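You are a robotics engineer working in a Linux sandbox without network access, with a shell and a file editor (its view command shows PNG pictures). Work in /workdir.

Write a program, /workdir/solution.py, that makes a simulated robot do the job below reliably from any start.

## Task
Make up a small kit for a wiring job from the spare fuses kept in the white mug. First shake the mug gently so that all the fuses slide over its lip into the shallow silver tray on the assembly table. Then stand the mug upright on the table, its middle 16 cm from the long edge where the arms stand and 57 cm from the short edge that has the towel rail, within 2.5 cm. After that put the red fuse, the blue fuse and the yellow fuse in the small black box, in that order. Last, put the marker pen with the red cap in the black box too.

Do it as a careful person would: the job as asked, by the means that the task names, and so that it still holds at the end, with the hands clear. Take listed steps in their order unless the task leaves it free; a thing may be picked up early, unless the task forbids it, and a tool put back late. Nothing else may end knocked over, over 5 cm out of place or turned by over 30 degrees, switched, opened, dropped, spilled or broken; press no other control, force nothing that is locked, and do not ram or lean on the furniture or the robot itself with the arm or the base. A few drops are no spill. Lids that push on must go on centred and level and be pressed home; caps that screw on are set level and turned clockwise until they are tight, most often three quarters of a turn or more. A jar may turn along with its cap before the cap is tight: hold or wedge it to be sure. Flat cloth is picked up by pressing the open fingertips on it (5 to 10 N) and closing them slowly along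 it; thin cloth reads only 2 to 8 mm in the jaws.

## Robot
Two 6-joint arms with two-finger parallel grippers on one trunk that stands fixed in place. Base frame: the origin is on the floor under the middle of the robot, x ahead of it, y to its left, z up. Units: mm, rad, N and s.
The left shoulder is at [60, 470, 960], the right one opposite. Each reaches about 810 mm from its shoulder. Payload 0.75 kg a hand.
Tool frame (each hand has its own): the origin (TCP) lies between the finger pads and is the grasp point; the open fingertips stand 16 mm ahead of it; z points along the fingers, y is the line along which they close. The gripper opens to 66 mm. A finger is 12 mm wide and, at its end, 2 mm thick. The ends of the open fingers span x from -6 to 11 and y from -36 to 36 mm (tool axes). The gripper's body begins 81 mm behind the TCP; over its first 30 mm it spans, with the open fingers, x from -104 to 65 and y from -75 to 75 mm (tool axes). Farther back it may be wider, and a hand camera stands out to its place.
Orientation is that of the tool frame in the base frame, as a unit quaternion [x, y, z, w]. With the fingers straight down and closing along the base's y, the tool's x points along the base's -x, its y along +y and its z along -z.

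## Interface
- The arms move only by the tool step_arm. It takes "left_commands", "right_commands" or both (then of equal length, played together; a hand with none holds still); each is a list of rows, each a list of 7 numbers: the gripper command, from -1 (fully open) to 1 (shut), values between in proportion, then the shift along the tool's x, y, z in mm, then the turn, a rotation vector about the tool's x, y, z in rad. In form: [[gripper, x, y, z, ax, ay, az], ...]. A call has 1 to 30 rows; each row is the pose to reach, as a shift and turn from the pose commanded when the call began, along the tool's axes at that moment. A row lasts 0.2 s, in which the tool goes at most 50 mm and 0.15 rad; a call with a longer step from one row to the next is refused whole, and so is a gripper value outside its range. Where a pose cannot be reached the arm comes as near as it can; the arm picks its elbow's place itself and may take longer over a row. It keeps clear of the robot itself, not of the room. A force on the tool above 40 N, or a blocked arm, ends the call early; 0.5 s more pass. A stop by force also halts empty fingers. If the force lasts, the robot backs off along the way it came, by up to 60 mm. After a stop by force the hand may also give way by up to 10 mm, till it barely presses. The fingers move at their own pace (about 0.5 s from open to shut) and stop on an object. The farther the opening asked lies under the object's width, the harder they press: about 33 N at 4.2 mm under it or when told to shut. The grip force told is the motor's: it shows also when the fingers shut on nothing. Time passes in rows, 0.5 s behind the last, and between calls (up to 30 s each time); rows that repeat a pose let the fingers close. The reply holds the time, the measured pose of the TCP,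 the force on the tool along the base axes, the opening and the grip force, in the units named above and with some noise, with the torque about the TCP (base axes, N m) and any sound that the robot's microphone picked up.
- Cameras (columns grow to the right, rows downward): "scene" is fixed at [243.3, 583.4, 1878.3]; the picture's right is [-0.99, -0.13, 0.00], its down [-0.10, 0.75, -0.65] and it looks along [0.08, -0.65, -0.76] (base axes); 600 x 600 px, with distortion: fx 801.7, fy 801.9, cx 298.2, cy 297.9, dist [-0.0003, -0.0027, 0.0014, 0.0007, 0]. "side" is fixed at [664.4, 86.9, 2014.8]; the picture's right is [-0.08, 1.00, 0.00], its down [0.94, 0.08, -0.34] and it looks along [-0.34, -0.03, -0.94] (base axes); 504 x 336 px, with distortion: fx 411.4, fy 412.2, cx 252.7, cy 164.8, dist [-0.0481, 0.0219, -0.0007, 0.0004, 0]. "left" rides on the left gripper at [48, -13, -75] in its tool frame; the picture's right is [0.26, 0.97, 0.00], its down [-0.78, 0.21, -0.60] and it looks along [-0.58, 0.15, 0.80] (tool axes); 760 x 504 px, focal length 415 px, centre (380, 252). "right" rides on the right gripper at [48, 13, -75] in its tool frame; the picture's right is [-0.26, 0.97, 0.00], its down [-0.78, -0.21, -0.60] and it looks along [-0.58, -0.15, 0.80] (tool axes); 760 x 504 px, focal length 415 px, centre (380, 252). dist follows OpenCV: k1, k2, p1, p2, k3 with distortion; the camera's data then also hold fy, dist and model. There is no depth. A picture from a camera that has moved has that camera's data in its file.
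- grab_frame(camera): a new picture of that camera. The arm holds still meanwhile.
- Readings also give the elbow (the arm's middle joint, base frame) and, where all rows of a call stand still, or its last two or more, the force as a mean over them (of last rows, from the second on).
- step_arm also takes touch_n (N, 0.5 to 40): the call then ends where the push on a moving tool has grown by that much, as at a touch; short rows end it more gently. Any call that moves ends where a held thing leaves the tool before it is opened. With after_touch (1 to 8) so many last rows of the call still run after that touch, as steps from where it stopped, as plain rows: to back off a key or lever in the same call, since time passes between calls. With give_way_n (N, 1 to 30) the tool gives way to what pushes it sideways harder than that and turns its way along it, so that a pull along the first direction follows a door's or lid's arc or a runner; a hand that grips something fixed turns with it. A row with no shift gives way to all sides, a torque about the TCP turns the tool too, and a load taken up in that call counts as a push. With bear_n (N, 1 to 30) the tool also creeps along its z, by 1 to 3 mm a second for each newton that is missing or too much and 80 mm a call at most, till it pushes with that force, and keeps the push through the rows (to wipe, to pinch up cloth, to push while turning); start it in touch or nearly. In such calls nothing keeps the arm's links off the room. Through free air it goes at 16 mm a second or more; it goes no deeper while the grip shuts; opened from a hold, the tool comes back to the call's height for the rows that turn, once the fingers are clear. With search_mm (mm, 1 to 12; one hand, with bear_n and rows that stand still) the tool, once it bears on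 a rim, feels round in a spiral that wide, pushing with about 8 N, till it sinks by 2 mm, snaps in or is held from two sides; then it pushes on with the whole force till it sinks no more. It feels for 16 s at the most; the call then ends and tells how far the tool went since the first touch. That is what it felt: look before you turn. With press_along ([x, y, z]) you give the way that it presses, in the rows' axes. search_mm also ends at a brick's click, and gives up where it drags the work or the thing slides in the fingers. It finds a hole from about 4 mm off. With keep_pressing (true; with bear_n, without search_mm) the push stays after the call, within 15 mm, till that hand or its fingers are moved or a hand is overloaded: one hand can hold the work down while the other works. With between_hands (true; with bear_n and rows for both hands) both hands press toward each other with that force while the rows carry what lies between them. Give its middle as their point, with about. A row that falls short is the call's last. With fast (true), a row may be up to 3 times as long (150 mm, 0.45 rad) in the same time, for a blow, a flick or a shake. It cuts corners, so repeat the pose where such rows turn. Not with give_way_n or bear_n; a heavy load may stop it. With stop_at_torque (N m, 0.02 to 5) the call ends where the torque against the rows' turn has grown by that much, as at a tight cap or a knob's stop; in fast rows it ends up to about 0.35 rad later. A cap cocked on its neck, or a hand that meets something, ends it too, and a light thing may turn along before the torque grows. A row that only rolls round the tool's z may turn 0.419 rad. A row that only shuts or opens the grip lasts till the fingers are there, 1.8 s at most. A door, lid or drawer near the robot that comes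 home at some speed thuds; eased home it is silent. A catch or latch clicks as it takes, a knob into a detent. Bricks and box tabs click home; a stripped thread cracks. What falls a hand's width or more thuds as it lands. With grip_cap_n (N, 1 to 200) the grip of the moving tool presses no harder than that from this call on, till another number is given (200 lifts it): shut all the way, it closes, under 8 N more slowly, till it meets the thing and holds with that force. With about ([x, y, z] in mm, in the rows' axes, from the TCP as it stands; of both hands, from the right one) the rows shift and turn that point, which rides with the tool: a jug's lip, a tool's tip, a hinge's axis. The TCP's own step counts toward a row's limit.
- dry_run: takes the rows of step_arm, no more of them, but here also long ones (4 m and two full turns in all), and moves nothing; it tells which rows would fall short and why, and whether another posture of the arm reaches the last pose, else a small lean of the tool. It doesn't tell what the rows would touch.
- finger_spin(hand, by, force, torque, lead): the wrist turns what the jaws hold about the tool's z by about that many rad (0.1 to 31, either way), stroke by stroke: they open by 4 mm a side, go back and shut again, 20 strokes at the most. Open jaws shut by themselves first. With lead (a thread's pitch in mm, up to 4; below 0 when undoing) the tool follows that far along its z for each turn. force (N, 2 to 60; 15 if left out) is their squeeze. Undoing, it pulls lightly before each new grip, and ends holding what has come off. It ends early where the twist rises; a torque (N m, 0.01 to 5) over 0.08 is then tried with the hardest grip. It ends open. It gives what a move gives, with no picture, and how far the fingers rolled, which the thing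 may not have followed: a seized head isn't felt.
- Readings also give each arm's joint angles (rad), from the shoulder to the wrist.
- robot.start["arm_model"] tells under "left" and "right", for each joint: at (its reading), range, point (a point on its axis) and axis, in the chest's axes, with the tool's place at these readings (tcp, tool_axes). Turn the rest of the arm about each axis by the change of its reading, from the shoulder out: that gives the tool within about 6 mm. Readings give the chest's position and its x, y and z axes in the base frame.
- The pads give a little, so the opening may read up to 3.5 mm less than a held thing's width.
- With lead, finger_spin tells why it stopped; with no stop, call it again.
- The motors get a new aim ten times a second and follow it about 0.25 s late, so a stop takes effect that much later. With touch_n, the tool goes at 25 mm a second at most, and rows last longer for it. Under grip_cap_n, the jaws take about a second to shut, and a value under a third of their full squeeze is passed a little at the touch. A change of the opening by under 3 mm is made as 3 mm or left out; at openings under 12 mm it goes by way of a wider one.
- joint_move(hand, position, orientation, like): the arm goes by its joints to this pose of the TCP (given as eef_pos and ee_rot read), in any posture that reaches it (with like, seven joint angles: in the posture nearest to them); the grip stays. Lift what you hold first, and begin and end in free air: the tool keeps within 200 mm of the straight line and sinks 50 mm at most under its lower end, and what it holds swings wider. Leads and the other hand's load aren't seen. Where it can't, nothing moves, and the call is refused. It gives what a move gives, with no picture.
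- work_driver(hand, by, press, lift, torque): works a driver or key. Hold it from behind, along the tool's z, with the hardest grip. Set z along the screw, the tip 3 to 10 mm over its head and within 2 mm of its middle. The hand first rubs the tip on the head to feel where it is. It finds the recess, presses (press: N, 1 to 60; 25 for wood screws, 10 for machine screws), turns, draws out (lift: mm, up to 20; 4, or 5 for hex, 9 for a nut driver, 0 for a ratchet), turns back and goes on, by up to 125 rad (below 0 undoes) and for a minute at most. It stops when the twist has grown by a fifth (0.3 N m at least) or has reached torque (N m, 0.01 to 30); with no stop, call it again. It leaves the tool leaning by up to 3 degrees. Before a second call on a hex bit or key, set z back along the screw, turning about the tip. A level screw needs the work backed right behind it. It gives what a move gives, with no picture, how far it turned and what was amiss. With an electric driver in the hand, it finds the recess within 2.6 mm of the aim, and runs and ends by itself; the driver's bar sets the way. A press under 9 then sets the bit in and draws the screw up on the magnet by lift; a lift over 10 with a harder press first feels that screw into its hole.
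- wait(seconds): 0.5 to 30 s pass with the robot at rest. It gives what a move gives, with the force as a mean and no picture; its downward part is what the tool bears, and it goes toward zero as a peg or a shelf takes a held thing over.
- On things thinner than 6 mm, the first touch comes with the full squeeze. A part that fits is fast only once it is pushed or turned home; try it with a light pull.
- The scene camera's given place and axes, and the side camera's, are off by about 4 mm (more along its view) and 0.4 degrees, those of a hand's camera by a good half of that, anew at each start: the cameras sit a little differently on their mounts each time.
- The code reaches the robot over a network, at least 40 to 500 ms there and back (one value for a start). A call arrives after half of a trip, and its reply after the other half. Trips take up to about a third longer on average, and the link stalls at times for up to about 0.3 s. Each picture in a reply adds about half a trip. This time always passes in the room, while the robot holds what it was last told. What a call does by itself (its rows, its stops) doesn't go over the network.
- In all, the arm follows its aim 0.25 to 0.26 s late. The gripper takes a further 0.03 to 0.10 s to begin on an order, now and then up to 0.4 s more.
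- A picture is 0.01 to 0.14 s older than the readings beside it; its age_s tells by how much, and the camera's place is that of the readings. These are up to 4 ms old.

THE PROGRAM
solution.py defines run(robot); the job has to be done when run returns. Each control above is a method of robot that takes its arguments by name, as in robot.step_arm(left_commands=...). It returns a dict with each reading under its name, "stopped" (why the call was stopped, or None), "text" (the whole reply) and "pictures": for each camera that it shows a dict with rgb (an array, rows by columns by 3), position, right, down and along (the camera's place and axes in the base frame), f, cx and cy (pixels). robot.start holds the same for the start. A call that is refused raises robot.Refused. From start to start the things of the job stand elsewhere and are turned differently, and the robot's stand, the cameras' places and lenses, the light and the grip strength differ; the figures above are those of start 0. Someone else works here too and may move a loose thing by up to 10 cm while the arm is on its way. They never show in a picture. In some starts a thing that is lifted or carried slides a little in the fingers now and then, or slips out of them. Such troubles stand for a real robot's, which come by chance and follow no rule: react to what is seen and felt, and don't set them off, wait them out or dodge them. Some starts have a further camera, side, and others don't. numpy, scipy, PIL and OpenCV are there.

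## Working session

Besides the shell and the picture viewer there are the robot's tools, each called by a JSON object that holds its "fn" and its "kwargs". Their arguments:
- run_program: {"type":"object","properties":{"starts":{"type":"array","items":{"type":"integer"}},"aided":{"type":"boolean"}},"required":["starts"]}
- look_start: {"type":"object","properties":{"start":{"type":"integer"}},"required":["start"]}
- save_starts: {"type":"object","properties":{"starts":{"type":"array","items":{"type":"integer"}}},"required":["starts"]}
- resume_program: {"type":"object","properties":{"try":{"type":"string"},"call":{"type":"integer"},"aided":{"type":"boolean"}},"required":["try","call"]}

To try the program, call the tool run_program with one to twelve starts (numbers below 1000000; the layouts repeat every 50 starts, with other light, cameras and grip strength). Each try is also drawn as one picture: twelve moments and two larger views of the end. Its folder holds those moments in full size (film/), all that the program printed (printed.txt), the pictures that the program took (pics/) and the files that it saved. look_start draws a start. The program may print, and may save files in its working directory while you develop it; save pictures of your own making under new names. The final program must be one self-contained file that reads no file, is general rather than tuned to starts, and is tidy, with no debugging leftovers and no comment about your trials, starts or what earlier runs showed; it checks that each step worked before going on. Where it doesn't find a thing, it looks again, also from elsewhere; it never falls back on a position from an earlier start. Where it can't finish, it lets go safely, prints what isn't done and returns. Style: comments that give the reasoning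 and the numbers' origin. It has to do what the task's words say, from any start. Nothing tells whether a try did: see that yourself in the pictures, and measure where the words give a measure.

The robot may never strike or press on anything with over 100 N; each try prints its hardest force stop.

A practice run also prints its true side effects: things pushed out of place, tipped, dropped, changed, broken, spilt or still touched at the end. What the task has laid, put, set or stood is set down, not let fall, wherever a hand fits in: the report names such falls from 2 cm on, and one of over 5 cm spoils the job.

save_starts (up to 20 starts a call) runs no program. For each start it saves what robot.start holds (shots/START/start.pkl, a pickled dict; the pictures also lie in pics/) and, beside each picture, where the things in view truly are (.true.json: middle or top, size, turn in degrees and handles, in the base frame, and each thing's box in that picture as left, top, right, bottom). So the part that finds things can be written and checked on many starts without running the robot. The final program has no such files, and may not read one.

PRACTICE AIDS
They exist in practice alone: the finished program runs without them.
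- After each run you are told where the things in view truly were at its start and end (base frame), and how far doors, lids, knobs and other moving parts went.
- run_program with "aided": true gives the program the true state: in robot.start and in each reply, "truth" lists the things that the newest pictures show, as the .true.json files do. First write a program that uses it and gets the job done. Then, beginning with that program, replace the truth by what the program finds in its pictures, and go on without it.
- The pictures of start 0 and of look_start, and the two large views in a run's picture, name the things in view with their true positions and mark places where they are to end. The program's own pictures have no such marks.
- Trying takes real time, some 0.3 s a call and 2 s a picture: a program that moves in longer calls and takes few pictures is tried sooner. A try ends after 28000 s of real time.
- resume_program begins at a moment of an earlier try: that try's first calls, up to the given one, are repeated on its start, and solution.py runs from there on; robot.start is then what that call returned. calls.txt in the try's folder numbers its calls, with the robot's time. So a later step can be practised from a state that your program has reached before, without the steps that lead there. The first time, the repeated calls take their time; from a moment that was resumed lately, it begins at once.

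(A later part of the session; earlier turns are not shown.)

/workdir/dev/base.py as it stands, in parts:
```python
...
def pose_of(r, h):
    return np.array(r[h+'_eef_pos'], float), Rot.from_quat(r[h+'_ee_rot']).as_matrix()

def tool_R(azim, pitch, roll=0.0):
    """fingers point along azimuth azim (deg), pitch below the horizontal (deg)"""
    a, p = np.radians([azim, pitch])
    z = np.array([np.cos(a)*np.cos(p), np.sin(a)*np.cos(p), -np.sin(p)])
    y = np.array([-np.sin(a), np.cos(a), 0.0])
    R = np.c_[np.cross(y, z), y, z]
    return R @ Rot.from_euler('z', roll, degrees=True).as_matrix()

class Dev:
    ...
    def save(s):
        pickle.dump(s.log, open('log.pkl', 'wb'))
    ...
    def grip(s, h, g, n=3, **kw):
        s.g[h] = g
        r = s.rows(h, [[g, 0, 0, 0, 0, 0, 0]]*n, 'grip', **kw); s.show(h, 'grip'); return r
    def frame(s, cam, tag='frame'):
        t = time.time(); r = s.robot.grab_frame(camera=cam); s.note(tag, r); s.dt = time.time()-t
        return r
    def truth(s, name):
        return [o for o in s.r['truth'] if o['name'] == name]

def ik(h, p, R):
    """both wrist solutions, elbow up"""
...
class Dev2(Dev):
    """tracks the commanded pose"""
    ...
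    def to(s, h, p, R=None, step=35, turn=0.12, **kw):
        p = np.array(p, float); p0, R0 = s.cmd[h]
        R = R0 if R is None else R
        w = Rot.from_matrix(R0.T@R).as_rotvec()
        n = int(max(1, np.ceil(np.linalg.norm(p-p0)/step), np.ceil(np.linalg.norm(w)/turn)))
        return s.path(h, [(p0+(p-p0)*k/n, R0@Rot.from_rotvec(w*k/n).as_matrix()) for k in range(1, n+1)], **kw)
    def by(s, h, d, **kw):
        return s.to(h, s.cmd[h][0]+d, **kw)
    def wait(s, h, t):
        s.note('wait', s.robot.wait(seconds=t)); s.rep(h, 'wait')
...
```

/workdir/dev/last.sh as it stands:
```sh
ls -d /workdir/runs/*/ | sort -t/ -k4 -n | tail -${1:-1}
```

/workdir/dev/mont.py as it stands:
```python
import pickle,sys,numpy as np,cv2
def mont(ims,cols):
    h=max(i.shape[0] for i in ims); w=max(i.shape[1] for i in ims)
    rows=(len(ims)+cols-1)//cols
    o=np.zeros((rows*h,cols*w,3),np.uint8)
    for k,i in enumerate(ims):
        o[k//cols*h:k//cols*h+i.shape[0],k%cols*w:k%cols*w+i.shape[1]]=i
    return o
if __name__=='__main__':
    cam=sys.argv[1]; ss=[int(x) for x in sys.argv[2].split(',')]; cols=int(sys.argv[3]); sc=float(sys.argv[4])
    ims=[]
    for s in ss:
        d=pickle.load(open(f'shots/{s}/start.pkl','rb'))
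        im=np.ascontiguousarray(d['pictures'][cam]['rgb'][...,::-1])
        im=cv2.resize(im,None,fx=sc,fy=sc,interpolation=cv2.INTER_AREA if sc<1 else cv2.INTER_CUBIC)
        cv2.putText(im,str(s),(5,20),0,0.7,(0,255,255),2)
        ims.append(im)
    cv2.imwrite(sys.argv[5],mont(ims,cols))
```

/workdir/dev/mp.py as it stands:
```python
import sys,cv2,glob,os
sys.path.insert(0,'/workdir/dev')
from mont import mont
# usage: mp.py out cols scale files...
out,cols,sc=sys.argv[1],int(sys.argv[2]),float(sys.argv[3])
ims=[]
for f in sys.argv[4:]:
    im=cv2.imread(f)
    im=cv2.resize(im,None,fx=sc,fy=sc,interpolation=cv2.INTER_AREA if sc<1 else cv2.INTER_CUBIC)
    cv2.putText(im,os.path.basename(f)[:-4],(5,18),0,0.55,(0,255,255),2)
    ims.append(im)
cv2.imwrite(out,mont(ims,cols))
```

{"fn": "run_program", "kwargs": {"starts": [3], "aided": true}}

```text
start 3: the program ran to its end; ended at 118 s after 84 calls; force stops 0; side effects: none; picture: runs/007_start3/film.png
truly, at the start (base frame, mm): mug middle [412.0, 130.0, 967.0], turned -180.0 degrees; parts tray middle [441.0, -88.0, 935.0], turned -128.0 degrees; assembly table top [682.0, -223.0, 920.0], turned -90.0 degrees; fuse middle [432.0, 118.0, 931.0], turned -90.0 degrees; parts tray middle [397.0, -306.0, 947.0], turned -56.0 degrees; fuse middle [432.0, 143.0, 936.0], turned -90.0 degrees; fuse middle [432.0, 145.0, 943.0], turned -98.0 degrees; marker pen middle [300.0, 9.0, 929.0], turned 91.0 degrees; sponge middle [585.0, -400.0, 936.0]; spanner middle [575.0, 20.0, 923.0], turned -86.0 degrees; fuel injector middle [575.0, -170.0, 995.0], turned -90.0 degrees; radiator cap middle [570.0, 435.0, 935.0], turned -10.0 degrees
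truly, at the end (base frame, mm): mug middle [408.0, 108.0, 967.0], turned 179.0 degrees; parts tray middle [441.0, -88.0, 935.0], turned -128.0 degrees; assembly table top [682.0, -223.0, 920.0], turned -90.0 degrees; fuse middle [429.0, 94.0, 931.0], turned -86.0 degrees; parts tray middle [397.0, -306.0, 947.0], turned -56.0 degrees; fuse middle [432.0, 115.0, 936.0], turned -86.0 degrees; fuse middle [429.0, 123.0, 942.0], turned -103.0 degrees; marker pen middle [300.0, 9.0, 929.0], turned 91.0 degrees; spanner middle [575.0, 20.0, 923.0], turned -86.0 degrees; sponge middle [585.0, -400.0, 936.0]; fuel injector middle [575.0, -170.0, 995.0], turned -90.0 degrees; test port plug middle [700.0, 75.0, 973.0], turned -90.0 degrees; fitted oil filter middle [700.0, -10.0, 1028.0], turned -90.0 degrees; tappet middle [665.0, -100.0, 947.0], turned -90.0 degrees; radiator cap middle [570.0, 435.0, 935.0], turned -10.0 degrees; tappet middle [661.0, -145.0, 947.0], turned -90.0 degrees
truly, parts that move: ring filer crank turns from 0 (shut) to 360 (open) degrees: 0 at the start, 0 to 0 on the way, 0 at the end
 1.2  -17.5 ] [ 1.96  0.97 -0.06] F [  0.5  -1.3 -11.4] w 13.6 33.6  []
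       mug [410.0, 110.0, 979.0] 180.0 15 [917.0, 1040.0]
       fuse [421.0, 97.0, 938.0] -87.0 15 [929.0, 946.0]
       fuse [425.0, 119.0, 943.0] -81.0 24 [930.0, 955.0]
       fuse [424.0, 125.0, 949.0] -96.0 24 [937.0, 961.0]
wait     t  101.4 cmd [366.01 115.5  994.7 ] err [ -1.71   0.6  -14.6 ] [1.66 0.82 0.06] F [ 2.1 -4.4 -9.4] w 13.6 33.2  []
       mug [411.0, 110.0, 980.0] 180.0 17 [917.0, 1042.0]
       fuse [421.0, 96.0, 939.0] -87.0 17 [930.0, 947.0]
       fuse [424.0, 119.0, 943.0] -81.0 26 [930.0, 956.0]
       fuse [424.0, 125.0, 950.0] -96.0 26 [937.0, 962.0]
path     t  102.9 cmd [ 366.01  115.5  1006.7 ] err [ -2.11   1.1  -19.8 ] [ 2.21  0.97 -0.08] F [ -0.2  -1.1 -12.6] w 13.9 32.3  []
path     t  103.9 cmd [366.01 115.5  994.7 ] err [-1.01 -0.3  -7.3 ] [1.07 0.45 0.31] F [  4.6 -13.3   0.3] w 13.6 33.2  []
path     t  104.9 cmd [ 366.01  115.5  1006.7 ] err [ -1.51   0.6  -18.8 ] [ 2.01  0.82 -0.17] F [  0.4  -1.4 -11.4] w 13.6 33.0  []
path     t  105.9 cmd [366.01 115.5  994.7 ] err [-0.71  0.   -7.2 ] [1.15 0.45 0.1 ] F [  4.2 -14.    0.4] w 13.6 32.7  []
path     t  107.0 cmd [ 366.01  115.5  1006.7 ] err [ -2.11   1.7  -17.9 ] [2.17 0.97 0.03] F [  0.9  -0.2 -11.9] w 13.6 33.6  []
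path     t  108.0 cmd [366.01 115.5  994.7 ] err [-0.91 -0.7  -5.3 ] [0.9  0.45 0.12] F [  4.8 -10.5   0.2] w 13.6 33.3  []
       mug [413.0, 108.0, 983.0] 179.0 23 [917.0, 1050.0]
       fuse [417.0, 94.0, 942.0] -87.0 23 [931.0, 952.0]
       fuse [421.0, 117.0, 945.0] -78.0 31 [931.0, 960.0]
       fuse [422.0, 123.0, 952.0] -93.0 31 [938.0, 966.0]
path     t  111.8 cmd [366.01 115.5  949.7 ] err [-0.51 -0.6   7.4 ] [-0.39 -0.54 -0.05] F [-0.8 -1.4  6.7] w 13.9 32.6  []
       mug [408.0, 108.0, 968.0] 179.0 1 [920.0, 1017.0]
       fuse [429.0, 93.0, 932.0] -86.0 1 [927.0, 936.0]
       fuse [432.0, 115.0, 937.0] -86.0 24 [927.0, 947.0]
       fuse [429.0, 122.0, 942.0] -103.0 24 [931.0, 953.0]
grip t 115.2 [364.8 115.3 956.5] F [-2.   3.1 -0.8] T [ 0.13 -0.1   0.06] w 66.0 0.2 q [ 1.14  0.23  0.    1.83 -0.93  0.95  1.68] None
       mug [408.0, 108.0, 967.0] 179.0 0 [920.0, 1015.0]
       fuse [429.0, 94.0, 931.0] -86.0 0 [927.0, 935.0]
       fuse [432.0, 115.0, 936.0] -86.0 23 [927.0, 946.0]
       fuse [429.0, 123.0, 942.0] -103.0 23 [931.0, 953.0]
path     t  117.8 cmd [323.59 114.76 992.13] err [  1.11   1.14 -10.83] [1.58 0.35 0.27] F [ 2.7 -5.1 -6.9] w 66.0 0.0  []
```

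```bash
cd /workdir; R=$(dev/last.sh); grep -v fuse $R/printed.txt | cut -c1-180; python3 dev/mp.py v/a.png 4 0.6 $(ls $R/pics/*left.png | tail -12)
```

```text
path     t    3.5 cmd [ 304.22  130.   1039.94] err [-2.92  0.6   6.06] [-0.67  0.11 -0.05] F [ 1.5 -1.2  5. ] w 66.0 0.0  []
path     t    5.3 cmd [ 327.71  130.   1011.39] err [-2.51  0.4   6.61] [-0.57 -0.21  0.02] F [-2.  -2.5  5.8] w 66.0 0.0  []
path     t    7.9 cmd [370. 130. 996.] err [-2.1  2.4  1.1] [ 0.12 -0.05  0.23] F [-6.1 11.8  1.6] w 66.0 0.1  []
path     t    9.1 cmd [372.1 127.6 994.9] err [-1.7  2.6  1.3] [ 0.03 -0.05  0.16] F [-5.9 11.2  2.2] w 66.0 0.1  []
grip t 11.8 [371.2 129.6 996.2] F [-3.3  8.   0.7] T [-0.01  0.02 -0.04] w 11.9 32.9 q [ 1.22  0.21  0.    1.99 -1.47  1.1   2.12] None
       mug [412.0, 126.0, 968.0] -177.0 1 [920.0, 1016.0]
path     t   15.6 cmd [ 372.1  127.6 1039.9] err [ -0.3  -0.2 -19.6] [2.07 1.03 0.05] F [  0.3  -0.6 -12.4] w 11.9 32.8  []
wait     t   17.4 cmd [ 372.1  127.6 1039.9] err [ -0.2  -0.3 -18.8] [2.   1.03 0.14] F [  0.5  -1.1 -11.3] w 11.9 32.9  []
       mug [401.0, 124.0, 982.0] -178.0 20 [915.0, 1049.0]
wait     t   24.2 cmd [ 372.1  127.6 1039.9] err [  0.2  -0.7 -16.1] [1.62 0.87 0.29] F [ 2.2 -4.1 -8.8] w 11.9 33.3  []
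       mug [401.0, 124.0, 985.0] -178.0 20 [918.0, 1051.0]
path     t   25.6 cmd [ 372.1  127.6 1051.9] err [  0.4  -0.6 -19.4] [2.09 1.03 0.21] F [  1.1  -0.2 -12.7] w 11.9 33.1  []
path     t   26.6 cmd [ 372.1  127.6 1039.9] err [ 0.8 -1.2 -6.1] [0.68 0.68 0.62] F [  1.5 -10.2  -1. ] w 11.9 33.2  []
path     t   27.6 cmd [ 372.1  127.6 1051.9] err [ -0.2  -0.8 -18.6] [ 2.04  1.03 -0.11] F [  1.5  -2.  -12.9] w 11.9 32.4  []
path     t   28.7 cmd [ 372.1  127.6 1039.9] err [ 0.3 -0.2 -5.9] [0.5  0.68 0.49] F [ 3.3 -9.4 -1. ] w 11.9 33.2  []
path     t   29.7 cmd [ 372.1  127.6 1051.9] err [ -0.5   0.  -18.6] [ 2.04  1.03 -0.11] F [  1.4  -0.3 -12.9] w 11.9 33.1  []
path     t   30.8 cmd [ 372.1  127.6 1039.9] err [ 0.1 -0.4 -4.7] [0.43 0.62 0.58] F [ 2.2 -7.1 -1. ] w 11.9 33.1  []
       mug [401.0, 123.0, 996.0] -179.0 20 [930.0, 1062.0]
path     t   34.6 cmd [372.1 127.6 994.9] err [0.2 0.2 7.1] [-0.77 -0.46  0.3 ] F [-1.3 -2.3  5.3] w 11.9 32.8  []
       mug [410.0, 123.0, 971.0] -180.0 4 [919.0, 1023.0]
grip t 38.0 [ 372.1  127.7 1001.9] F [0.6 3.1 0. ] T [-0.14  0.13 -0.3 ] w 66.0 0.0 q [ 1.22  0.2   0.    1.98 -1.47  1.1   2.11] None
       mug [408.0, 123.0, 967.0] -180.0 0 [920.0, 1015.0]
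path     t   40.7 cmd [ 315.72  127.6  1015.42] err [ 0.88 -1.1  -7.82] [ 0.89  0.11 -0.07] F [  4.5 -14.7  -4.5] w 66.0 0.1  []
path     t   42.3 cmd [ 297.56  123.   1027.58] err [ -0.86   1.7  -10.98] [ 1.71 -0.09 -0.13] F [ 1.3 -0.1 -9.4] w 66.0 0.2  []
path     t   44.1 cmd [320.22 123.   997.02] err [-1.72  0.1   6.58] [-0.32 -0.35  0.07] F [-2.3 -0.3  6.1] w 66.0 0.0  []
path     t   46.7 cmd [361. 123. 978.] err [-2.2  2.4  1.9] [0.35 0.   0.09] F [-6.2 12.   0.5] w 66.0 0.0  []
path     t   47.9 cmd [363.2 120.6 976.1] err [-1.1  2.5  2.2] [0.29 0.   0.18] F [-5.7 11.8  1.4] w 66.0 0.1  []
grip t 50.6 [362.5 122.3 977.8] F [-5.3 12.6  3.1] T [-0.08  0.23 -0.19] w 13.3 32.5 q [ 1.24  0.23  0.    1.97 -1.38  1.06  2.07] None
       mug [409.0, 120.0, 967.0] -175.0 0 [920.0, 1015.0]
path     t   54.3 cmd [ 363.2  120.6 1021.1] err [ -1.    1.  -15.9] [1.94 0.83 0.15] F [  1.3  -0.7 -11.5] w 13.3 33.0  []
wait     t   56.1 cmd [ 363.2  120.6 1021.1] err [ -0.8   0.8 -15.2] [1.78 0.83 0.19] F [  0.8  -1.  -10.6] w 13.3 32.4  []
       mug [406.0, 119.0, 981.0] -176.0 18 [917.0, 1045.0]
wait     t   62.8 cmd [ 363.2  120.6 1021.1] err [ -0.5   0.4 -12.6] [1.41 0.67 0.35] F [ 1.8 -4.1 -8.1] w 13.3 33.0  []
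       mug [406.0, 119.0, 982.0] -176.0 20 [916.0, 1047.0]
path     t   64.2 cmd [ 363.2  120.6 1033.1] err [ -0.9   1.3 -16.9] [2.04 0.83 0.21] F [  0.9   1.  -11.9] w 13.3 33.1  []
path     t   65.2 cmd [ 363.2  120.6 1021.1] err [-0.1  0.2 -3.1] [0.46 0.48 0.56] F [ 1.7 -7.5  0.8] w 13.3 33.1  []
path     t   66.2 cmd [ 363.2  120.6 1033.1] err [ -1.2  -0.2 -14.7] [1.72 0.73 0.28] F [  2.    1.3 -11.4] w 13.3 33.0  []
path     t   67.2 cmd [ 363.2  120.6 1021.1] err [-0.7 -0.4 -2.3] [0.55 0.42 0.62] F [ 1.5 -9.   0.6] w 13.3 33.2  []
path     t   68.1 cmd [ 363.2  120.6 1033.1] err [ -1.2  -0.5 -14.2] [1.78 0.73 0.19] F [  1.5  -0.4 -11.5] w 13.3 33.4  []
path     t   69.1 cmd [ 363.2  120.6 1021.1] err [-0.7  0.  -2.5] [0.68 0.16 0.43] F [  2.4 -11.5   1.4] w 13.3 33.2  []
       mug [403.0, 118.0, 985.0] -177.0 28 [916.0, 1055.0]
path     t   73.0 cmd [363.2 120.6 976.1] err [-0.2 -0.2  5.9] [-0.57 -0.35  0.04] F [-1.3 -2.   6.3] w 13.3 32.6  []
       mug [409.0, 116.0, 969.0] -178.0 2 [919.0, 1020.0]
grip t 76.4 [362.4 120.7 981.4] F [-0.9 -0.8 -1.4] T [ 0.09 -0.21  0.06] w 65.6 0.0 q [ 1.24  0.23  0.    1.96 -1.37  1.06  2.07] None
       mug [408.0, 115.0, 967.0] -179.0 0 [920.0, 1015.0]
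path     t   79.0 cmd [ 308.82  120.6  1001.46] err [ 1.68 -3.4  -7.26] [ 0.89  0.   -0.11] F [  4.7 -14.6  -4.8] w 65.6 0.1  []
path     t   81.0 cmd [ 315.52  113.39 1025.5 ] err [ -1.82   1.01 -12.3 ] [ 1.5   0.2  -0.13] F [ 0.3  0.3 -9.6] w 65.6 0.1  []
path     t   83.0 cmd [333.19 113.69 987.82] err [-1.69 -0.39  5.78] [-0.8  -0.29  0.03] F [-0.1 -2.9  6.5] w 65.6 0.1  []
path     t   85.7 cmd [365.01 114.25 956.  ] err [-1.01 -1.25  6.3 ] [-0.8  -0.29  0.03] F [-0.5 -2.6  6.5] w 65.6 0.1  []
path     t   86.8 cmd [366.01 115.5  949.7 ] err [-1.11 -1.4   6.7 ] [-0.74 -0.29  0.18] F [-0.4 -2.6  6.5] w 65.6 0.0  []
grip t 89.5 [365.9 114.9 955.7] F [-1.9  0.1  7. ] T [0.1  0.13 0.09] w 13.9 33.1 q [ 1.14  0.24  0.    1.83 -0.94  0.94  1.68] None
       mug [408.0, 109.0, 968.0] -179.0 0 [920.0, 1015.0]
path     t   93.1 cmd [366.01 115.5  994.7 ] err [ -2.61   1.4  -18.3 ] [ 2.11  0.97 -0.12] F [  0.6   0.5 -13.5] w 13.9 32.8  []
wait     t   94.8 cmd [366.01 115.5  994.7 ] err [ -2.21   1.2  -17.5 ] [ 1.96  0.97 -0.06] F [  0.5  -1.3 -11.4] w 13.6 33.6  []
       mug [410.0, 110.0, 979.0] 180.0 15 [917.0, 1040.0]
wait     t  101.4 cmd [366.01 115.5  994.7 ] err [ -1.71   0.6  -14.6 ] [1.66 0.82 0.06] F [ 2.1 -4.4 -9.4] w 13.6 33.2  []
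       mug [411.0, 110.0, 980.0] 180.0 17 [917.0, 1042.0]
path     t  102.9 cmd [ 366.01  115.5  1006.7 ] err [ -2.11   1.1  -19.8 ] [ 2.21  0.97 -0.08] F [ -0.2  -1.1 -12.6] w 13.9 32.3  []
path     t  103.9 cmd [366.01 115.5  994.7 ] err [-1.01 -0.3  -7.3 ] [1.07 0.45 0.31] F [  4.6 -13.3   0.3] w 13.6 33.2  []
path     t  104.9 cmd [ 366.01  115.5  1006.7 ] err [ -1.51   0.6  -18.8 ] [ 2.01  0.82 -0.17] F [  0.4  -1.4 -11.4] w 13.6 33.0  []
path     t  105.9 cmd [366.01 115.5  994.7 ] err [-0.71  0.   -7.2 ] [1.15 0.45 0.1 ] F [  4.2 -14.    0.4] w 13.6 32.7  []
path     t  107.0 cmd [ 366.01  115.5  1006.7 ] err [ -2.11   1.7  -17.9 ] [2.17 0.97 0.03] F [  0.9  -0.2 -11.9] w 13.6 33.6  []
path     t  108.0 cmd [366.01 115.5  994.7 ] err [-0.91 -0.7  -5.3 ] [0.9  0.45 0.12] F [  4.8 -10.5   0.2] w 13.6 33.3  []
       mug [413.0, 108.0, 983.0] 179.0 23 [917.0, 1050.0]
path     t  111.8 cmd [366.01 115.5  949.7 ] err [-0.51 -0.6   7.4 ] [-0.39 -0.54 -0.05] F [-0.8 -1.4  6.7] w 13.9 32.6  []
       mug [408.0, 108.0, 968.0] 179.0 1 [920.0, 1017.0]
grip t 115.2 [364.8 115.3 956.5] F [-2.   3.1 -0.8] T [ 0.13 -0.1   0.06] w 66.0 0.2 q [ 1.14  0.23  0.    1.83 -0.93  0.95  1.68] None
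       mug [408.0, 108.0, 967.0] 179.0 0 [920.0, 1015.0]
path     t  117.8 cmd [323.59 114.76 992.13] err [  1.11   1.14 -10.83] [1.58 0.35 0.27] F [ 2.7 -5.1 -6.9] w 66.0 0.0  []
```

View /workdir/v/a.png

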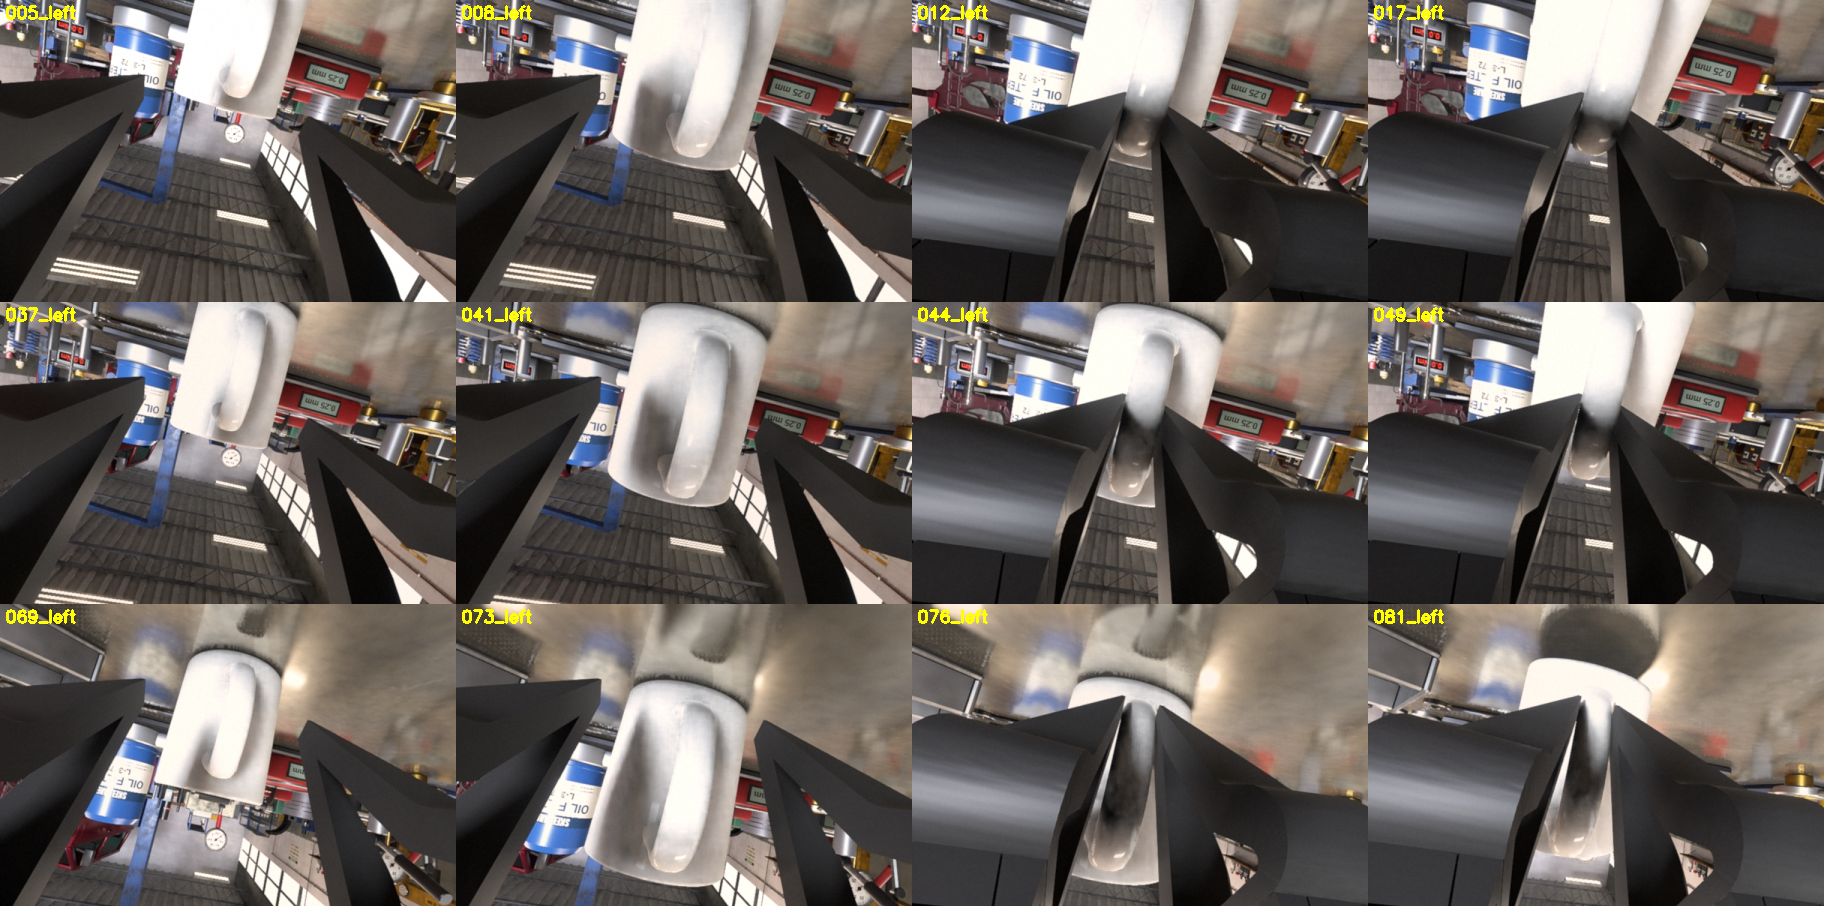

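```bash
cd /workdir; cat >> dev/base.py <<'E'
def tr(d, cam='scene', names=('mug',)):
    d.frame(cam)
    for o in d.r['truth']:
        if o['name'] in names: print('      ', o['name'], o['centre'], o['yaw'], o['tilt'], o['foot_top_z'])
def settle(d, h, p, n=2):
    for k in range(n):
        e = p-pose_of(d.r, h)[0]
        if np.linalg.norm(e) < 1.2: break
        d.by(h, e, tag='fix')
E
cat > dev/e4.py <<'E'
def run(robot):
    d = Dev2(robot)
    h = 'left'
    try:
        d.frame('scene')
        m = d.truth('mug')[0]; yaw = np.radians(m['yaw']); hd = np.array([np.cos(yaw), np.sin(yaw), 0])
        base = np.array(m['centre'])-19*hd; base[2] = 920
        tray = np.array([o for o in d.truth('parts tray') if o['size'][2] < 40][0]['centre'])
        R = tool_R(m['yaw']+90, 25); p = base+hd*73+[0, 0, 54]+R[:, 2]*2
        d.g[h] = 1-32/33
        d.to(h, p-90*R[:, 2]+[0, 0, 90], tool_R(m['yaw']+90, 70))
        d.to(h, p-70*R[:, 2]+[0, 0, 10], R); d.frame(h)
        d.to(h, p-40*R[:, 2], R, step=10); settle(d, h, p-40*R[:, 2]); d.frame(h)
        d.by(h, 40*R[:, 2], step=8); settle(d, h, p); d.frame(h)
        d.grip(h, 1.0, 5); tr(d); d.frame(h)
        d.by(h, [0, 0, 50], step=5); d.wait(h, 1); tr(d); d.frame(h)
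        d.wait(h, 5); tr(d)
        for k in range(3):
            d.by(h, [0, 0, 15], step=15, hold=0); d.by(h, [0, 0, -15], step=15, hold=0)
        tr(d)
        # mug frame in tool frame
        Rm = R.T; lip = R.T@(base-hd*39+[0, 0, 95]-p)
        target = np.array([tray[0]+10, tray[1], 975.])
        for roll, pitch, lz in ((0, 25, 1070), (30, 22, 1060), (60, 20, 1030), (80, 18, 1000), (95, 15, 985), (105, 15, 975), (112, 15, 970), (119, 15, 970), (126, 15, 970), (134, 15, 970), (142, 15, 970)):
            R1 = tool_R(-80, pitch, -roll)
            if (R1@Rm@[0, 0, 1])[0] < 0: R1 = tool_R(-80, pitch, roll)
            a = R1@Rm@[0, 0, 1]
            u = -(np.array([0, 0, 1.])-a*a[2]); u = u/np.linalg.norm(u) if roll else R1@Rm@-hd
            p1 = np.array([target[0], target[1], lz])-(R1@(R.T@(base+[0, 0, 95]-p))+39*u)
            print('tilt', np.degrees(np.arccos(a[2])), a, ik(h, p1, R1))
            d.to(h, p1, R1, step=15, turn=0.08); d.wait(h, 1)
            tr(d, names=('mug', 'fuse'))
            if roll > 90: d.frame(h)
    finally:
        d.save()
E
cat dev/base.py dev/e4.py > solution.py
```

```text
(no output)
```

{"fn": "run_program", "kwargs": {"starts": [3], "aided": true}}

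```text
start 3: the program ran to its end; ended at 86 s after 67 calls; force stops 0; side effects: mug tipped; mug is still touched; picture: runs/008_start3/film.png
truly, at the start (base frame, mm): mug middle [412.0, 130.0, 967.0], turned -180.0 degrees; parts tray middle [441.0, -88.0, 935.0], turned -128.0 degrees; assembly table top [682.0, -223.0, 920.0], turned -90.0 degrees; fuse middle [432.0, 118.0, 931.0], turned -90.0 degrees; parts tray middle [397.0, -306.0, 947.0], turned -56.0 degrees; fuse middle [432.0, 143.0, 936.0], turned -90.0 degrees; fuse middle [432.0, 145.0, 943.0], turned -98.0 degrees; marker pen middle [300.0, 9.0, 929.0], turned 91.0 degrees; sponge middle [585.0, -400.0, 936.0]; spanner middle [575.0, 20.0, 923.0], turned -86.0 degrees; fuel injector middle [575.0, -170.0, 995.0], turned -90.0 degrees; radiator cap middle [570.0, 435.0, 935.0], turned -10.0 degrees
truly, at the end (base frame, mm): mug middle [456.0, -111.0, 1044.0], turned 11.0 degrees; parts tray middle [441.0, -88.0, 935.0], turned -128.0 degrees; assembly table top [682.0, -223.0, 920.0], turned -90.0 degrees; fuse middle [442.0, -71.0, 928.0], turned -134.0 degrees; parts tray middle [397.0, -306.0, 947.0], turned -56.0 degrees; fuse middle [449.0, -33.0, 928.0], turned 84.0 degrees; marker pen middle [300.0, 9.0, 929.0], turned 91.0 degrees; fuel injector middle [575.0, -170.0, 995.0], turned -90.0 degrees; spanner middle [575.0, 20.0, 923.0], turned -86.0 degrees; tappet middle [665.0, -100.0, 947.0], turned -90.0 degrees; tappet middle [661.0, -145.0, 947.0], turned -90.0 degrees; tappet middle [657.0, -190.0, 947.0], turned -90.0 degrees; fitted oil filter middle [700.0, -10.0, 1028.0], turned -90.0 degrees; piston middle [670.0, -280.0, 972.0], turned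 -70.0 degrees; test port plug middle [700.0, 75.0, 973.0], turned -90.0 degrees; sponge middle [585.0, -400.0, 936.0]
truly, parts that move: ring filer crank turns from 0 (shut) to 360 (open) degrees: 0 at the start, 0 to 0 on the way, 0 at the end; cap tester pump handle turns from 0 (shut) to 35 (open) degrees: -0 at the start, -0 to -0 on the way, -0 at the end
-1.0 114 [956.0, 1119.0]
       fuse [442.0, -71.0, 928.0] -134.0 180 [924.0, 932.0]
       fuse [449.0, -33.0, 928.0] 84.0 180 [924.0, 932.0]
tilt 108.36282646270844 [ 0.69  0.65 -0.32] [array([0.81, 0.75, 0.  , 0.85, 1.14, 0.62, 0.85]), array([ 0.81,  0.75,  0.  ,  0.85, -2.  , -0.62, -2.29])]
path     t   71.2 cmd [ 469.7  -118.31 1081.08] err [-1.9  -0.89 -6.88] [ 1.07 -0.36 -0.45] F [-17.8  17.6  -5. ] w 8.8 32.9  []
wait     t   72.9 cmd [ 469.7  -118.31 1081.08] err [-1.7  -0.89 -6.78] [ 1.05 -0.21 -0.43] F [-14.3  14.7  -4.2] w 8.8 32.9  []
       mug [432.0, -122.0, 1041.0] 2.0 120 [958.0, 1125.0]
       fuse [442.0, -71.0, 928.0] -134.0 180 [924.0, 932.0]
       fuse [449.0, -33.0, 928.0] 84.0 180 [924.0, 932.0]
tilt 113.90246344545766 [ 0.63  0.67 -0.41] [array([0.79, 0.77, 0.  , 0.81, 1.14, 0.65, 0.97]), array([ 0.79,  0.77,  0.  ,  0.81, -2.  , -0.65, -2.17])]
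path     t   75.1 cmd [ 481.37 -113.28 1078.8 ] err [-2.17  0.18 -7.2 ] [ 1.03 -0.34 -0.39] F [-22.   19.7  -5.6] w 8.8 33.3  []
wait     t   76.9 cmd [ 481.37 -113.28 1078.8 ] err [-1.97  0.18 -6.9 ] [ 1.03 -0.34 -0.39] F [-18.9  17.9  -4.2] w 8.8 32.9  []
       mug [439.0, -118.0, 1043.0] 5.0 125 [958.0, 1127.0]
       fuse [442.0, -71.0, 928.0] -134.0 180 [924.0, 932.0]
       fuse [449.0, -33.0, 928.0] 84.0 180 [924.0, 932.0]
tilt 119.91670124504508 [ 0.54  0.68 -0.5 ] [array([0.77, 0.8 , 0.  , 0.78, 1.14, 0.67, 1.11]), array([ 0.77,  0.8 ,  0.  ,  0.78, -2.  , -0.67, -2.03])]
path     t   79.2 cmd [ 493.56 -107.02 1074.46] err [-1.76  0.12 -6.36] [ 1.21 -0.68 -0.59] F [-21.8  18.7  -6.1] w 8.8 33.3  []
wait     t   81.0 cmd [ 493.56 -107.02 1074.46] err [-1.56  0.12 -6.06] [ 1.11 -0.79 -0.65] F [-19.3  16.6  -4.5] w 8.8 32.7  []
       mug [448.0, -114.0, 1044.0] 8.0 131 [960.0, 1128.0]
       fuse [442.0, -71.0, 928.0] -134.0 180 [924.0, 932.0]
       fuse [449.0, -33.0, 928.0] 84.0 180 [924.0, 932.0]
tilt 125.48315107669269 [ 0.45  0.68 -0.58] [array([0.75, 0.82, 0.  , 0.76, 1.16, 0.69, 1.23]), array([ 0.75,  0.82,  0.  ,  0.76, -1.98, -0.69, -1.91])]
path     t   83.3 cmd [ 504.11 -100.36 1068.45] err [-1.81 -0.94 -5.75] [ 1.05 -0.23 -0.4 ] F [-21.9  18.1  -5. ] w 8.8 32.7  []
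wait     t   85.1 cmd [ 504.11 -100.36 1068.45] err [-1.11 -0.64 -5.95] [ 1.13 -0.24 -0.26] F [-11.1   8.8  -2.2] w 8.8 32.6  []
       mug [456.0, -111.0, 1044.0] 11.0 136 [962.0, 1126.0]
       fuse [442.0, -71.0, 928.0] -134.0 180 [924.0, 932.0]
       fuse [449.0, -33.0, 928.0] 84.0 180 [924.0, 932.0]
```

```bash
cd /workdir; R=$(dev/last.sh); cat $R/printed.txt | cut -c1-150 | grep -v "^wait"; python3 dev/mp.py v/a.png 4 0.6 $(ls $R/pics/*left.png | tail -12)
```

```text
path     t    4.1 cmd [ 358.    209.76 1101.19] err [-0.1   0.94  0.41] [0.21 0.09 0.07] F [ 5.6 -4.5  6.7] w 32.0 0.0  []
path     t    6.5 cmd [ 358.    191.63 1012.74] err [-0.8  -0.23  5.96] [-0.4 -0.9 -0.2] F [ 0.5 -1.9  5.6] w 32.0 0.0  []
path     t    8.8 cmd [358.   164.44 990.06] err [-0.9   2.06  4.84] [-0.4  -0.31 -0.19] F [-4.5  4.   3.7] w 32.0 0.1  []
fix      t   10.0 cmd [358.9  162.38 985.22] err [-0.8   2.02  4.28] [-0.58 -0.27 -0.12] F [-5.3  3.3  4.1] w 32.0 0.1  []
path     t   12.7 cmd [358.9  126.13 968.31] err [-2.7   2.57  3.59] [-0.33 -0.02 -0.18] F [-10.3   7.6   1.9] w 32.0 0.1  []
fix      t   13.8 cmd [360.7  125.61 969.57] err [-2.5   0.99  2.73] [-0.29 -0.2  -0.16] F [-11.8   7.6   0.1] w 32.0 0.1  []
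fix      t   15.0 cmd [360.5  127.2  970.42] err [-2.2  -0.6   1.78] [-0.33 -0.16 -0.09] F [-8.2  3.8  0.2] w 32.0 0.1  []
grip t 17.4 [358.9 126.7 972.8] F [-5.1  1.8 -0.4] T [-0.01 -0.59  0.18] w 11.9 33.4 q [ 0.5   0.16  0.    2.09  1.5   0.93 -2.15] None
       mug [407.0, 129.0, 968.0] -179.0 0 [920.0, 1016.0]
path     t   21.4 cmd [ 360.5   127.2  1020.42] err [  0.1    1.1  -19.22] [1.31 2.38 0.12] F [  2.2  -1.7 -13.5] w 8.8 33.2  []
       mug [408.0, 130.0, 986.0] 180.0 13 [925.0, 1047.0]
       mug [409.0, 129.0, 989.0] 180.0 13 [928.0, 1049.0]
path     t   31.4 cmd [ 360.5   127.2  1035.42] err [  0.1    1.3  -19.52] [1.31 2.47 0.25] F [  0.6  -1.2 -13.3] w 8.8 33.0  []
path     t   32.4 cmd [ 360.5   127.2  1020.42] err [ 0.1   0.6  -3.02] [ 0.54  0.86 -0.16] F [ 5.9 -2.2  0.4] w 8.8 33.3  []
path     t   33.4 cmd [ 360.5   127.2  1035.42] err [  0.6    0.7  -18.12] [1.31 2.47 0.25] F [ -0.5  -0.6 -12.1] w 8.8 33.0  []
path     t   34.4 cmd [ 360.5   127.2  1020.42] err [ 0.4   0.3  -3.02] [ 0.36  0.68 -0.14] F [ 6.6 -2.2  0.8] w 8.8 32.5  []
path     t   35.4 cmd [ 360.5   127.2  1035.42] err [ -0.5    1.5  -19.02] [1.42 2.58 0.28] F [  0.8  -1.  -13.2] w 8.8 32.9  []
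path     t   36.5 cmd [ 360.5   127.2  1020.42] err [ 0.3   0.6  -2.12] [ 0.41  0.72 -0.07] F [ 4.7 -1.6  1.6] w 8.8 33.0  []
       mug [409.0, 129.0, 1003.0] 180.0 12 [944.0, 1063.0]
tilt 8.537736462515939e-07 [ 0. -0.  1.] [array([ 1.01,  0.46,  0.  ,  1.42,  1.15,  0.38, -1.29]), array([ 1.01,  0.46,  0.  ,  1.42, -1.99, -0.38,  
path     t   41.1 cmd [ 341.02 -109.23 1028.15] err [-1.32  2.23 -7.45] [0.94 0.77 0.15] F [-9.8 17.1 -1.6] w 8.8 32.9  []
       mug [386.0, -97.0, 1012.0] -169.0 12 [952.0, 1071.0]
       fuse [401.0, -106.0, 971.0] -80.0 12 [964.0, 979.0]
       fuse [399.0, -78.0, 984.0] -86.0 20 [973.0, 995.0]
tilt 27.619133820650433 [0.43 0.18 0.89] [array([ 1.04,  0.49,  0.  ,  1.24,  0.95,  0.41, -0.52]), array([ 1.04,  0.49,  0.  ,  1.24, -2.19, -0.41,  
path     t   45.8 cmd [ 341.84 -134.49 1074.85] err [-0.14  0.79 -7.95] [ 0.89  0.55 -0.07] F [-6.5 12.5 -3.5] w 8.8 33.0  []
       mug [373.0, -118.0, 1038.0] -157.0 39 [963.0, 1112.0]
       fuse [371.0, -132.0, 996.0] -69.0 39 [982.0, 1010.0]
       fuse [369.0, -104.0, 1006.0] -64.0 42 [988.0, 1023.0]
tilt 55.2240158467107 [0.73 0.37 0.57] [array([1.  , 0.56, 0.  , 1.07, 0.89, 0.49, 0.07]), array([ 1.  ,  0.56,  0.  ,  1.07, -2.25, -0.49, -3.07])]
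path     t   50.4 cmd [ 369.37 -143.   1097.37] err [-1.77  0.1  -8.17] [ 0.95  0.21 -0.31] F [-14.5  20.   -6.7] w 8.8 33.8  []
       mug [377.0, -129.0, 1048.0] -135.0 67 [972.0, 1124.0]
       fuse [360.0, -149.0, 1013.0] -60.0 67 [995.0, 1031.0]
       fuse [365.0, -123.0, 1011.0] -31.0 66 [991.0, 1032.0]
tilt 73.72354535661512 [0.82 0.5  0.28] [array([0.94, 0.62, 0.  , 1.  , 1.  , 0.52, 0.32]), array([ 0.94,  0.62,  0.  ,  1.  , -2.14, -0.52, -2.83])]
path     t   54.7 cmd [ 399.87 -140.3  1093.7 ] err [-4.17  0.1  -8.6 ] [ 1.42 -0.18 -0.26] F [-15.4  19.2  -5.1] w 8.8 33.1  []
       mug [388.0, -130.0, 1042.0] -82.0 84 [973.0, 1111.0]
       fuse [360.0, -147.0, 1006.0] -59.0 84 [987.0, 1025.0]
       fuse [368.0, -128.0, 1010.0] -40.0 88 [989.0, 1032.0]
tilt 88.10412384793072 [0.81 0.58 0.03] [array([0.89, 0.65, 0.  , 0.98, 1.15, 0.54, 0.42]), array([ 0.89,  0.65,  0.  ,  0.98, -1.99, -0.54, -2.72])]
path     t   58.8 cmd [ 426.41 -131.82 1092.35] err [-2.01  0.12 -7.75] [ 1.39 -0.41 -0.3 ] F [-15.5  16.9  -3.5] w 8.8 33.0  []
       mug [405.0, -127.0, 1042.0] -23.0 99 [970.0, 1114.0]
       fuse [372.0, -149.0, 1016.0] -52.0 100 [997.0, 1035.0]
       fuse [413.0, -108.0, 994.0] -58.0 163 [984.0, 1004.0]
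tilt 96.73026237739755 [ 0.78  0.61 -0.12] [array([0.86, 0.69, 0.  , 0.93, 1.16, 0.57, 0.59]), array([ 0.86,  0.69,  0.  ,  0.93, -1.99, -0.57, -2.55]
path     t   63.0 cmd [ 444.7  -126.94 1086.13] err [-1.8  -0.56 -7.93] [ 1.28 -0.35 -0.32] F [-19.2  20.3  -6. ] w 8.8 33.0  []
       mug [416.0, -126.0, 1038.0] -7.0 108 [960.0, 1117.0]
       fuse [442.0, -71.0, 928.0] -134.0 180 [924.0, 932.0]
       fuse [429.0, -97.0, 938.0] -101.0 90 [924.0, 953.0]
       fuse [449.0, -33.0, 928.0] 84.0 180 [924.0, 932.0]
tilt 102.62439457426345 [ 0.74  0.63 -0.22] [array([0.84, 0.72, 0.  , 0.89, 1.16, 0.6 , 0.71]), array([ 0.84,  0.72,  0.  ,  0.89, -1.98, -0.6 , -2.43
path     t   67.2 cmd [ 457.39 -122.88 1081.88] err [-1.79 -0.52 -7.88] [ 0.99 -0.22 -0.15] F [-16.9  17.1  -4.5] w 8.8 33.1  []
       mug [424.0, -124.0, 1037.0] -1.0 114 [956.0, 1119.0]
       fuse [442.0, -71.0, 928.0] -134.0 180 [924.0, 932.0]
       fuse [449.0, -33.0, 928.0] 84.0 180 [924.0, 932.0]
tilt 108.36282646270844 [ 0.69  0.65 -0.32] [array([0.81, 0.75, 0.  , 0.85, 1.14, 0.62, 0.85]), array([ 0.81,  0.75,  0.  ,  0.85, -2.  , -0.62, -2.29
path     t   71.2 cmd [ 469.7  -118.31 1081.08] err [-1.9  -0.89 -6.88] [ 1.07 -0.36 -0.45] F [-17.8  17.6  -5. ] w 8.8 32.9  []
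       mug [432.0, -122.0, 1041.0] 2.0 120 [958.0, 1125.0]
       fuse [442.0, -71.0, 928.0] -134.0 180 [924.0, 932.0]
       fuse [449.0, -33.0, 928.0] 84.0 180 [924.0, 932.0]
tilt 113.90246344545766 [ 0.63  0.67 -0.41] [array([0.79, 0.77, 0.  , 0.81, 1.14, 0.65, 0.97]), array([ 0.79,  0.77,  0.  ,  0.81, -2.  , -0.65, -2.17
path     t   75.1 cmd [ 481.37 -113.28 1078.8 ] err [-2.17  0.18 -7.2 ] [ 1.03 -0.34 -0.39] F [-22.   19.7  -5.6] w 8.8 33.3  []
       mug [439.0, -118.0, 1043.0] 5.0 125 [958.0, 1127.0]
       fuse [442.0, -71.0, 928.0] -134.0 180 [924.0, 932.0]
       fuse [449.0, -33.0, 928.0] 84.0 180 [924.0, 932.0]
tilt 119.91670124504508 [ 0.54  0.68 -0.5 ] [array([0.77, 0.8 , 0.  , 0.78, 1.14, 0.67, 1.11]), array([ 0.77,  0.8 ,  0.  ,  0.78, -2.  , -0.67, -2.03
path     t   79.2 cmd [ 493.56 -107.02 1074.46] err [-1.76  0.12 -6.36] [ 1.21 -0.68 -0.59] F [-21.8  18.7  -6.1] w 8.8 33.3  []
       mug [448.0, -114.0, 1044.0] 8.0 131 [960.0, 1128.0]
       fuse [442.0, -71.0, 928.0] -134.0 180 [924.0, 932.0]
       fuse [449.0, -33.0, 928.0] 84.0 180 [924.0, 932.0]
tilt 125.48315107669269 [ 0.45  0.68 -0.58] [array([0.75, 0.82, 0.  , 0.76, 1.16, 0.69, 1.23]), array([ 0.75,  0.82,  0.  ,  0.76, -1.98, -0.69, -1.91
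path     t   83.3 cmd [ 504.11 -100.36 1068.45] err [-1.81 -0.94 -5.75] [ 1.05 -0.23 -0.4 ] F [-21.9  18.1  -5. ] w 8.8 32.7  []
       mug [456.0, -111.0, 1044.0] 11.0 136 [962.0, 1126.0]
       fuse [442.0, -71.0, 928.0] -134.0 180 [924.0, 932.0]
       fuse [449.0, -33.0, 928.0] 84.0 180 [924.0, 932.0]
```

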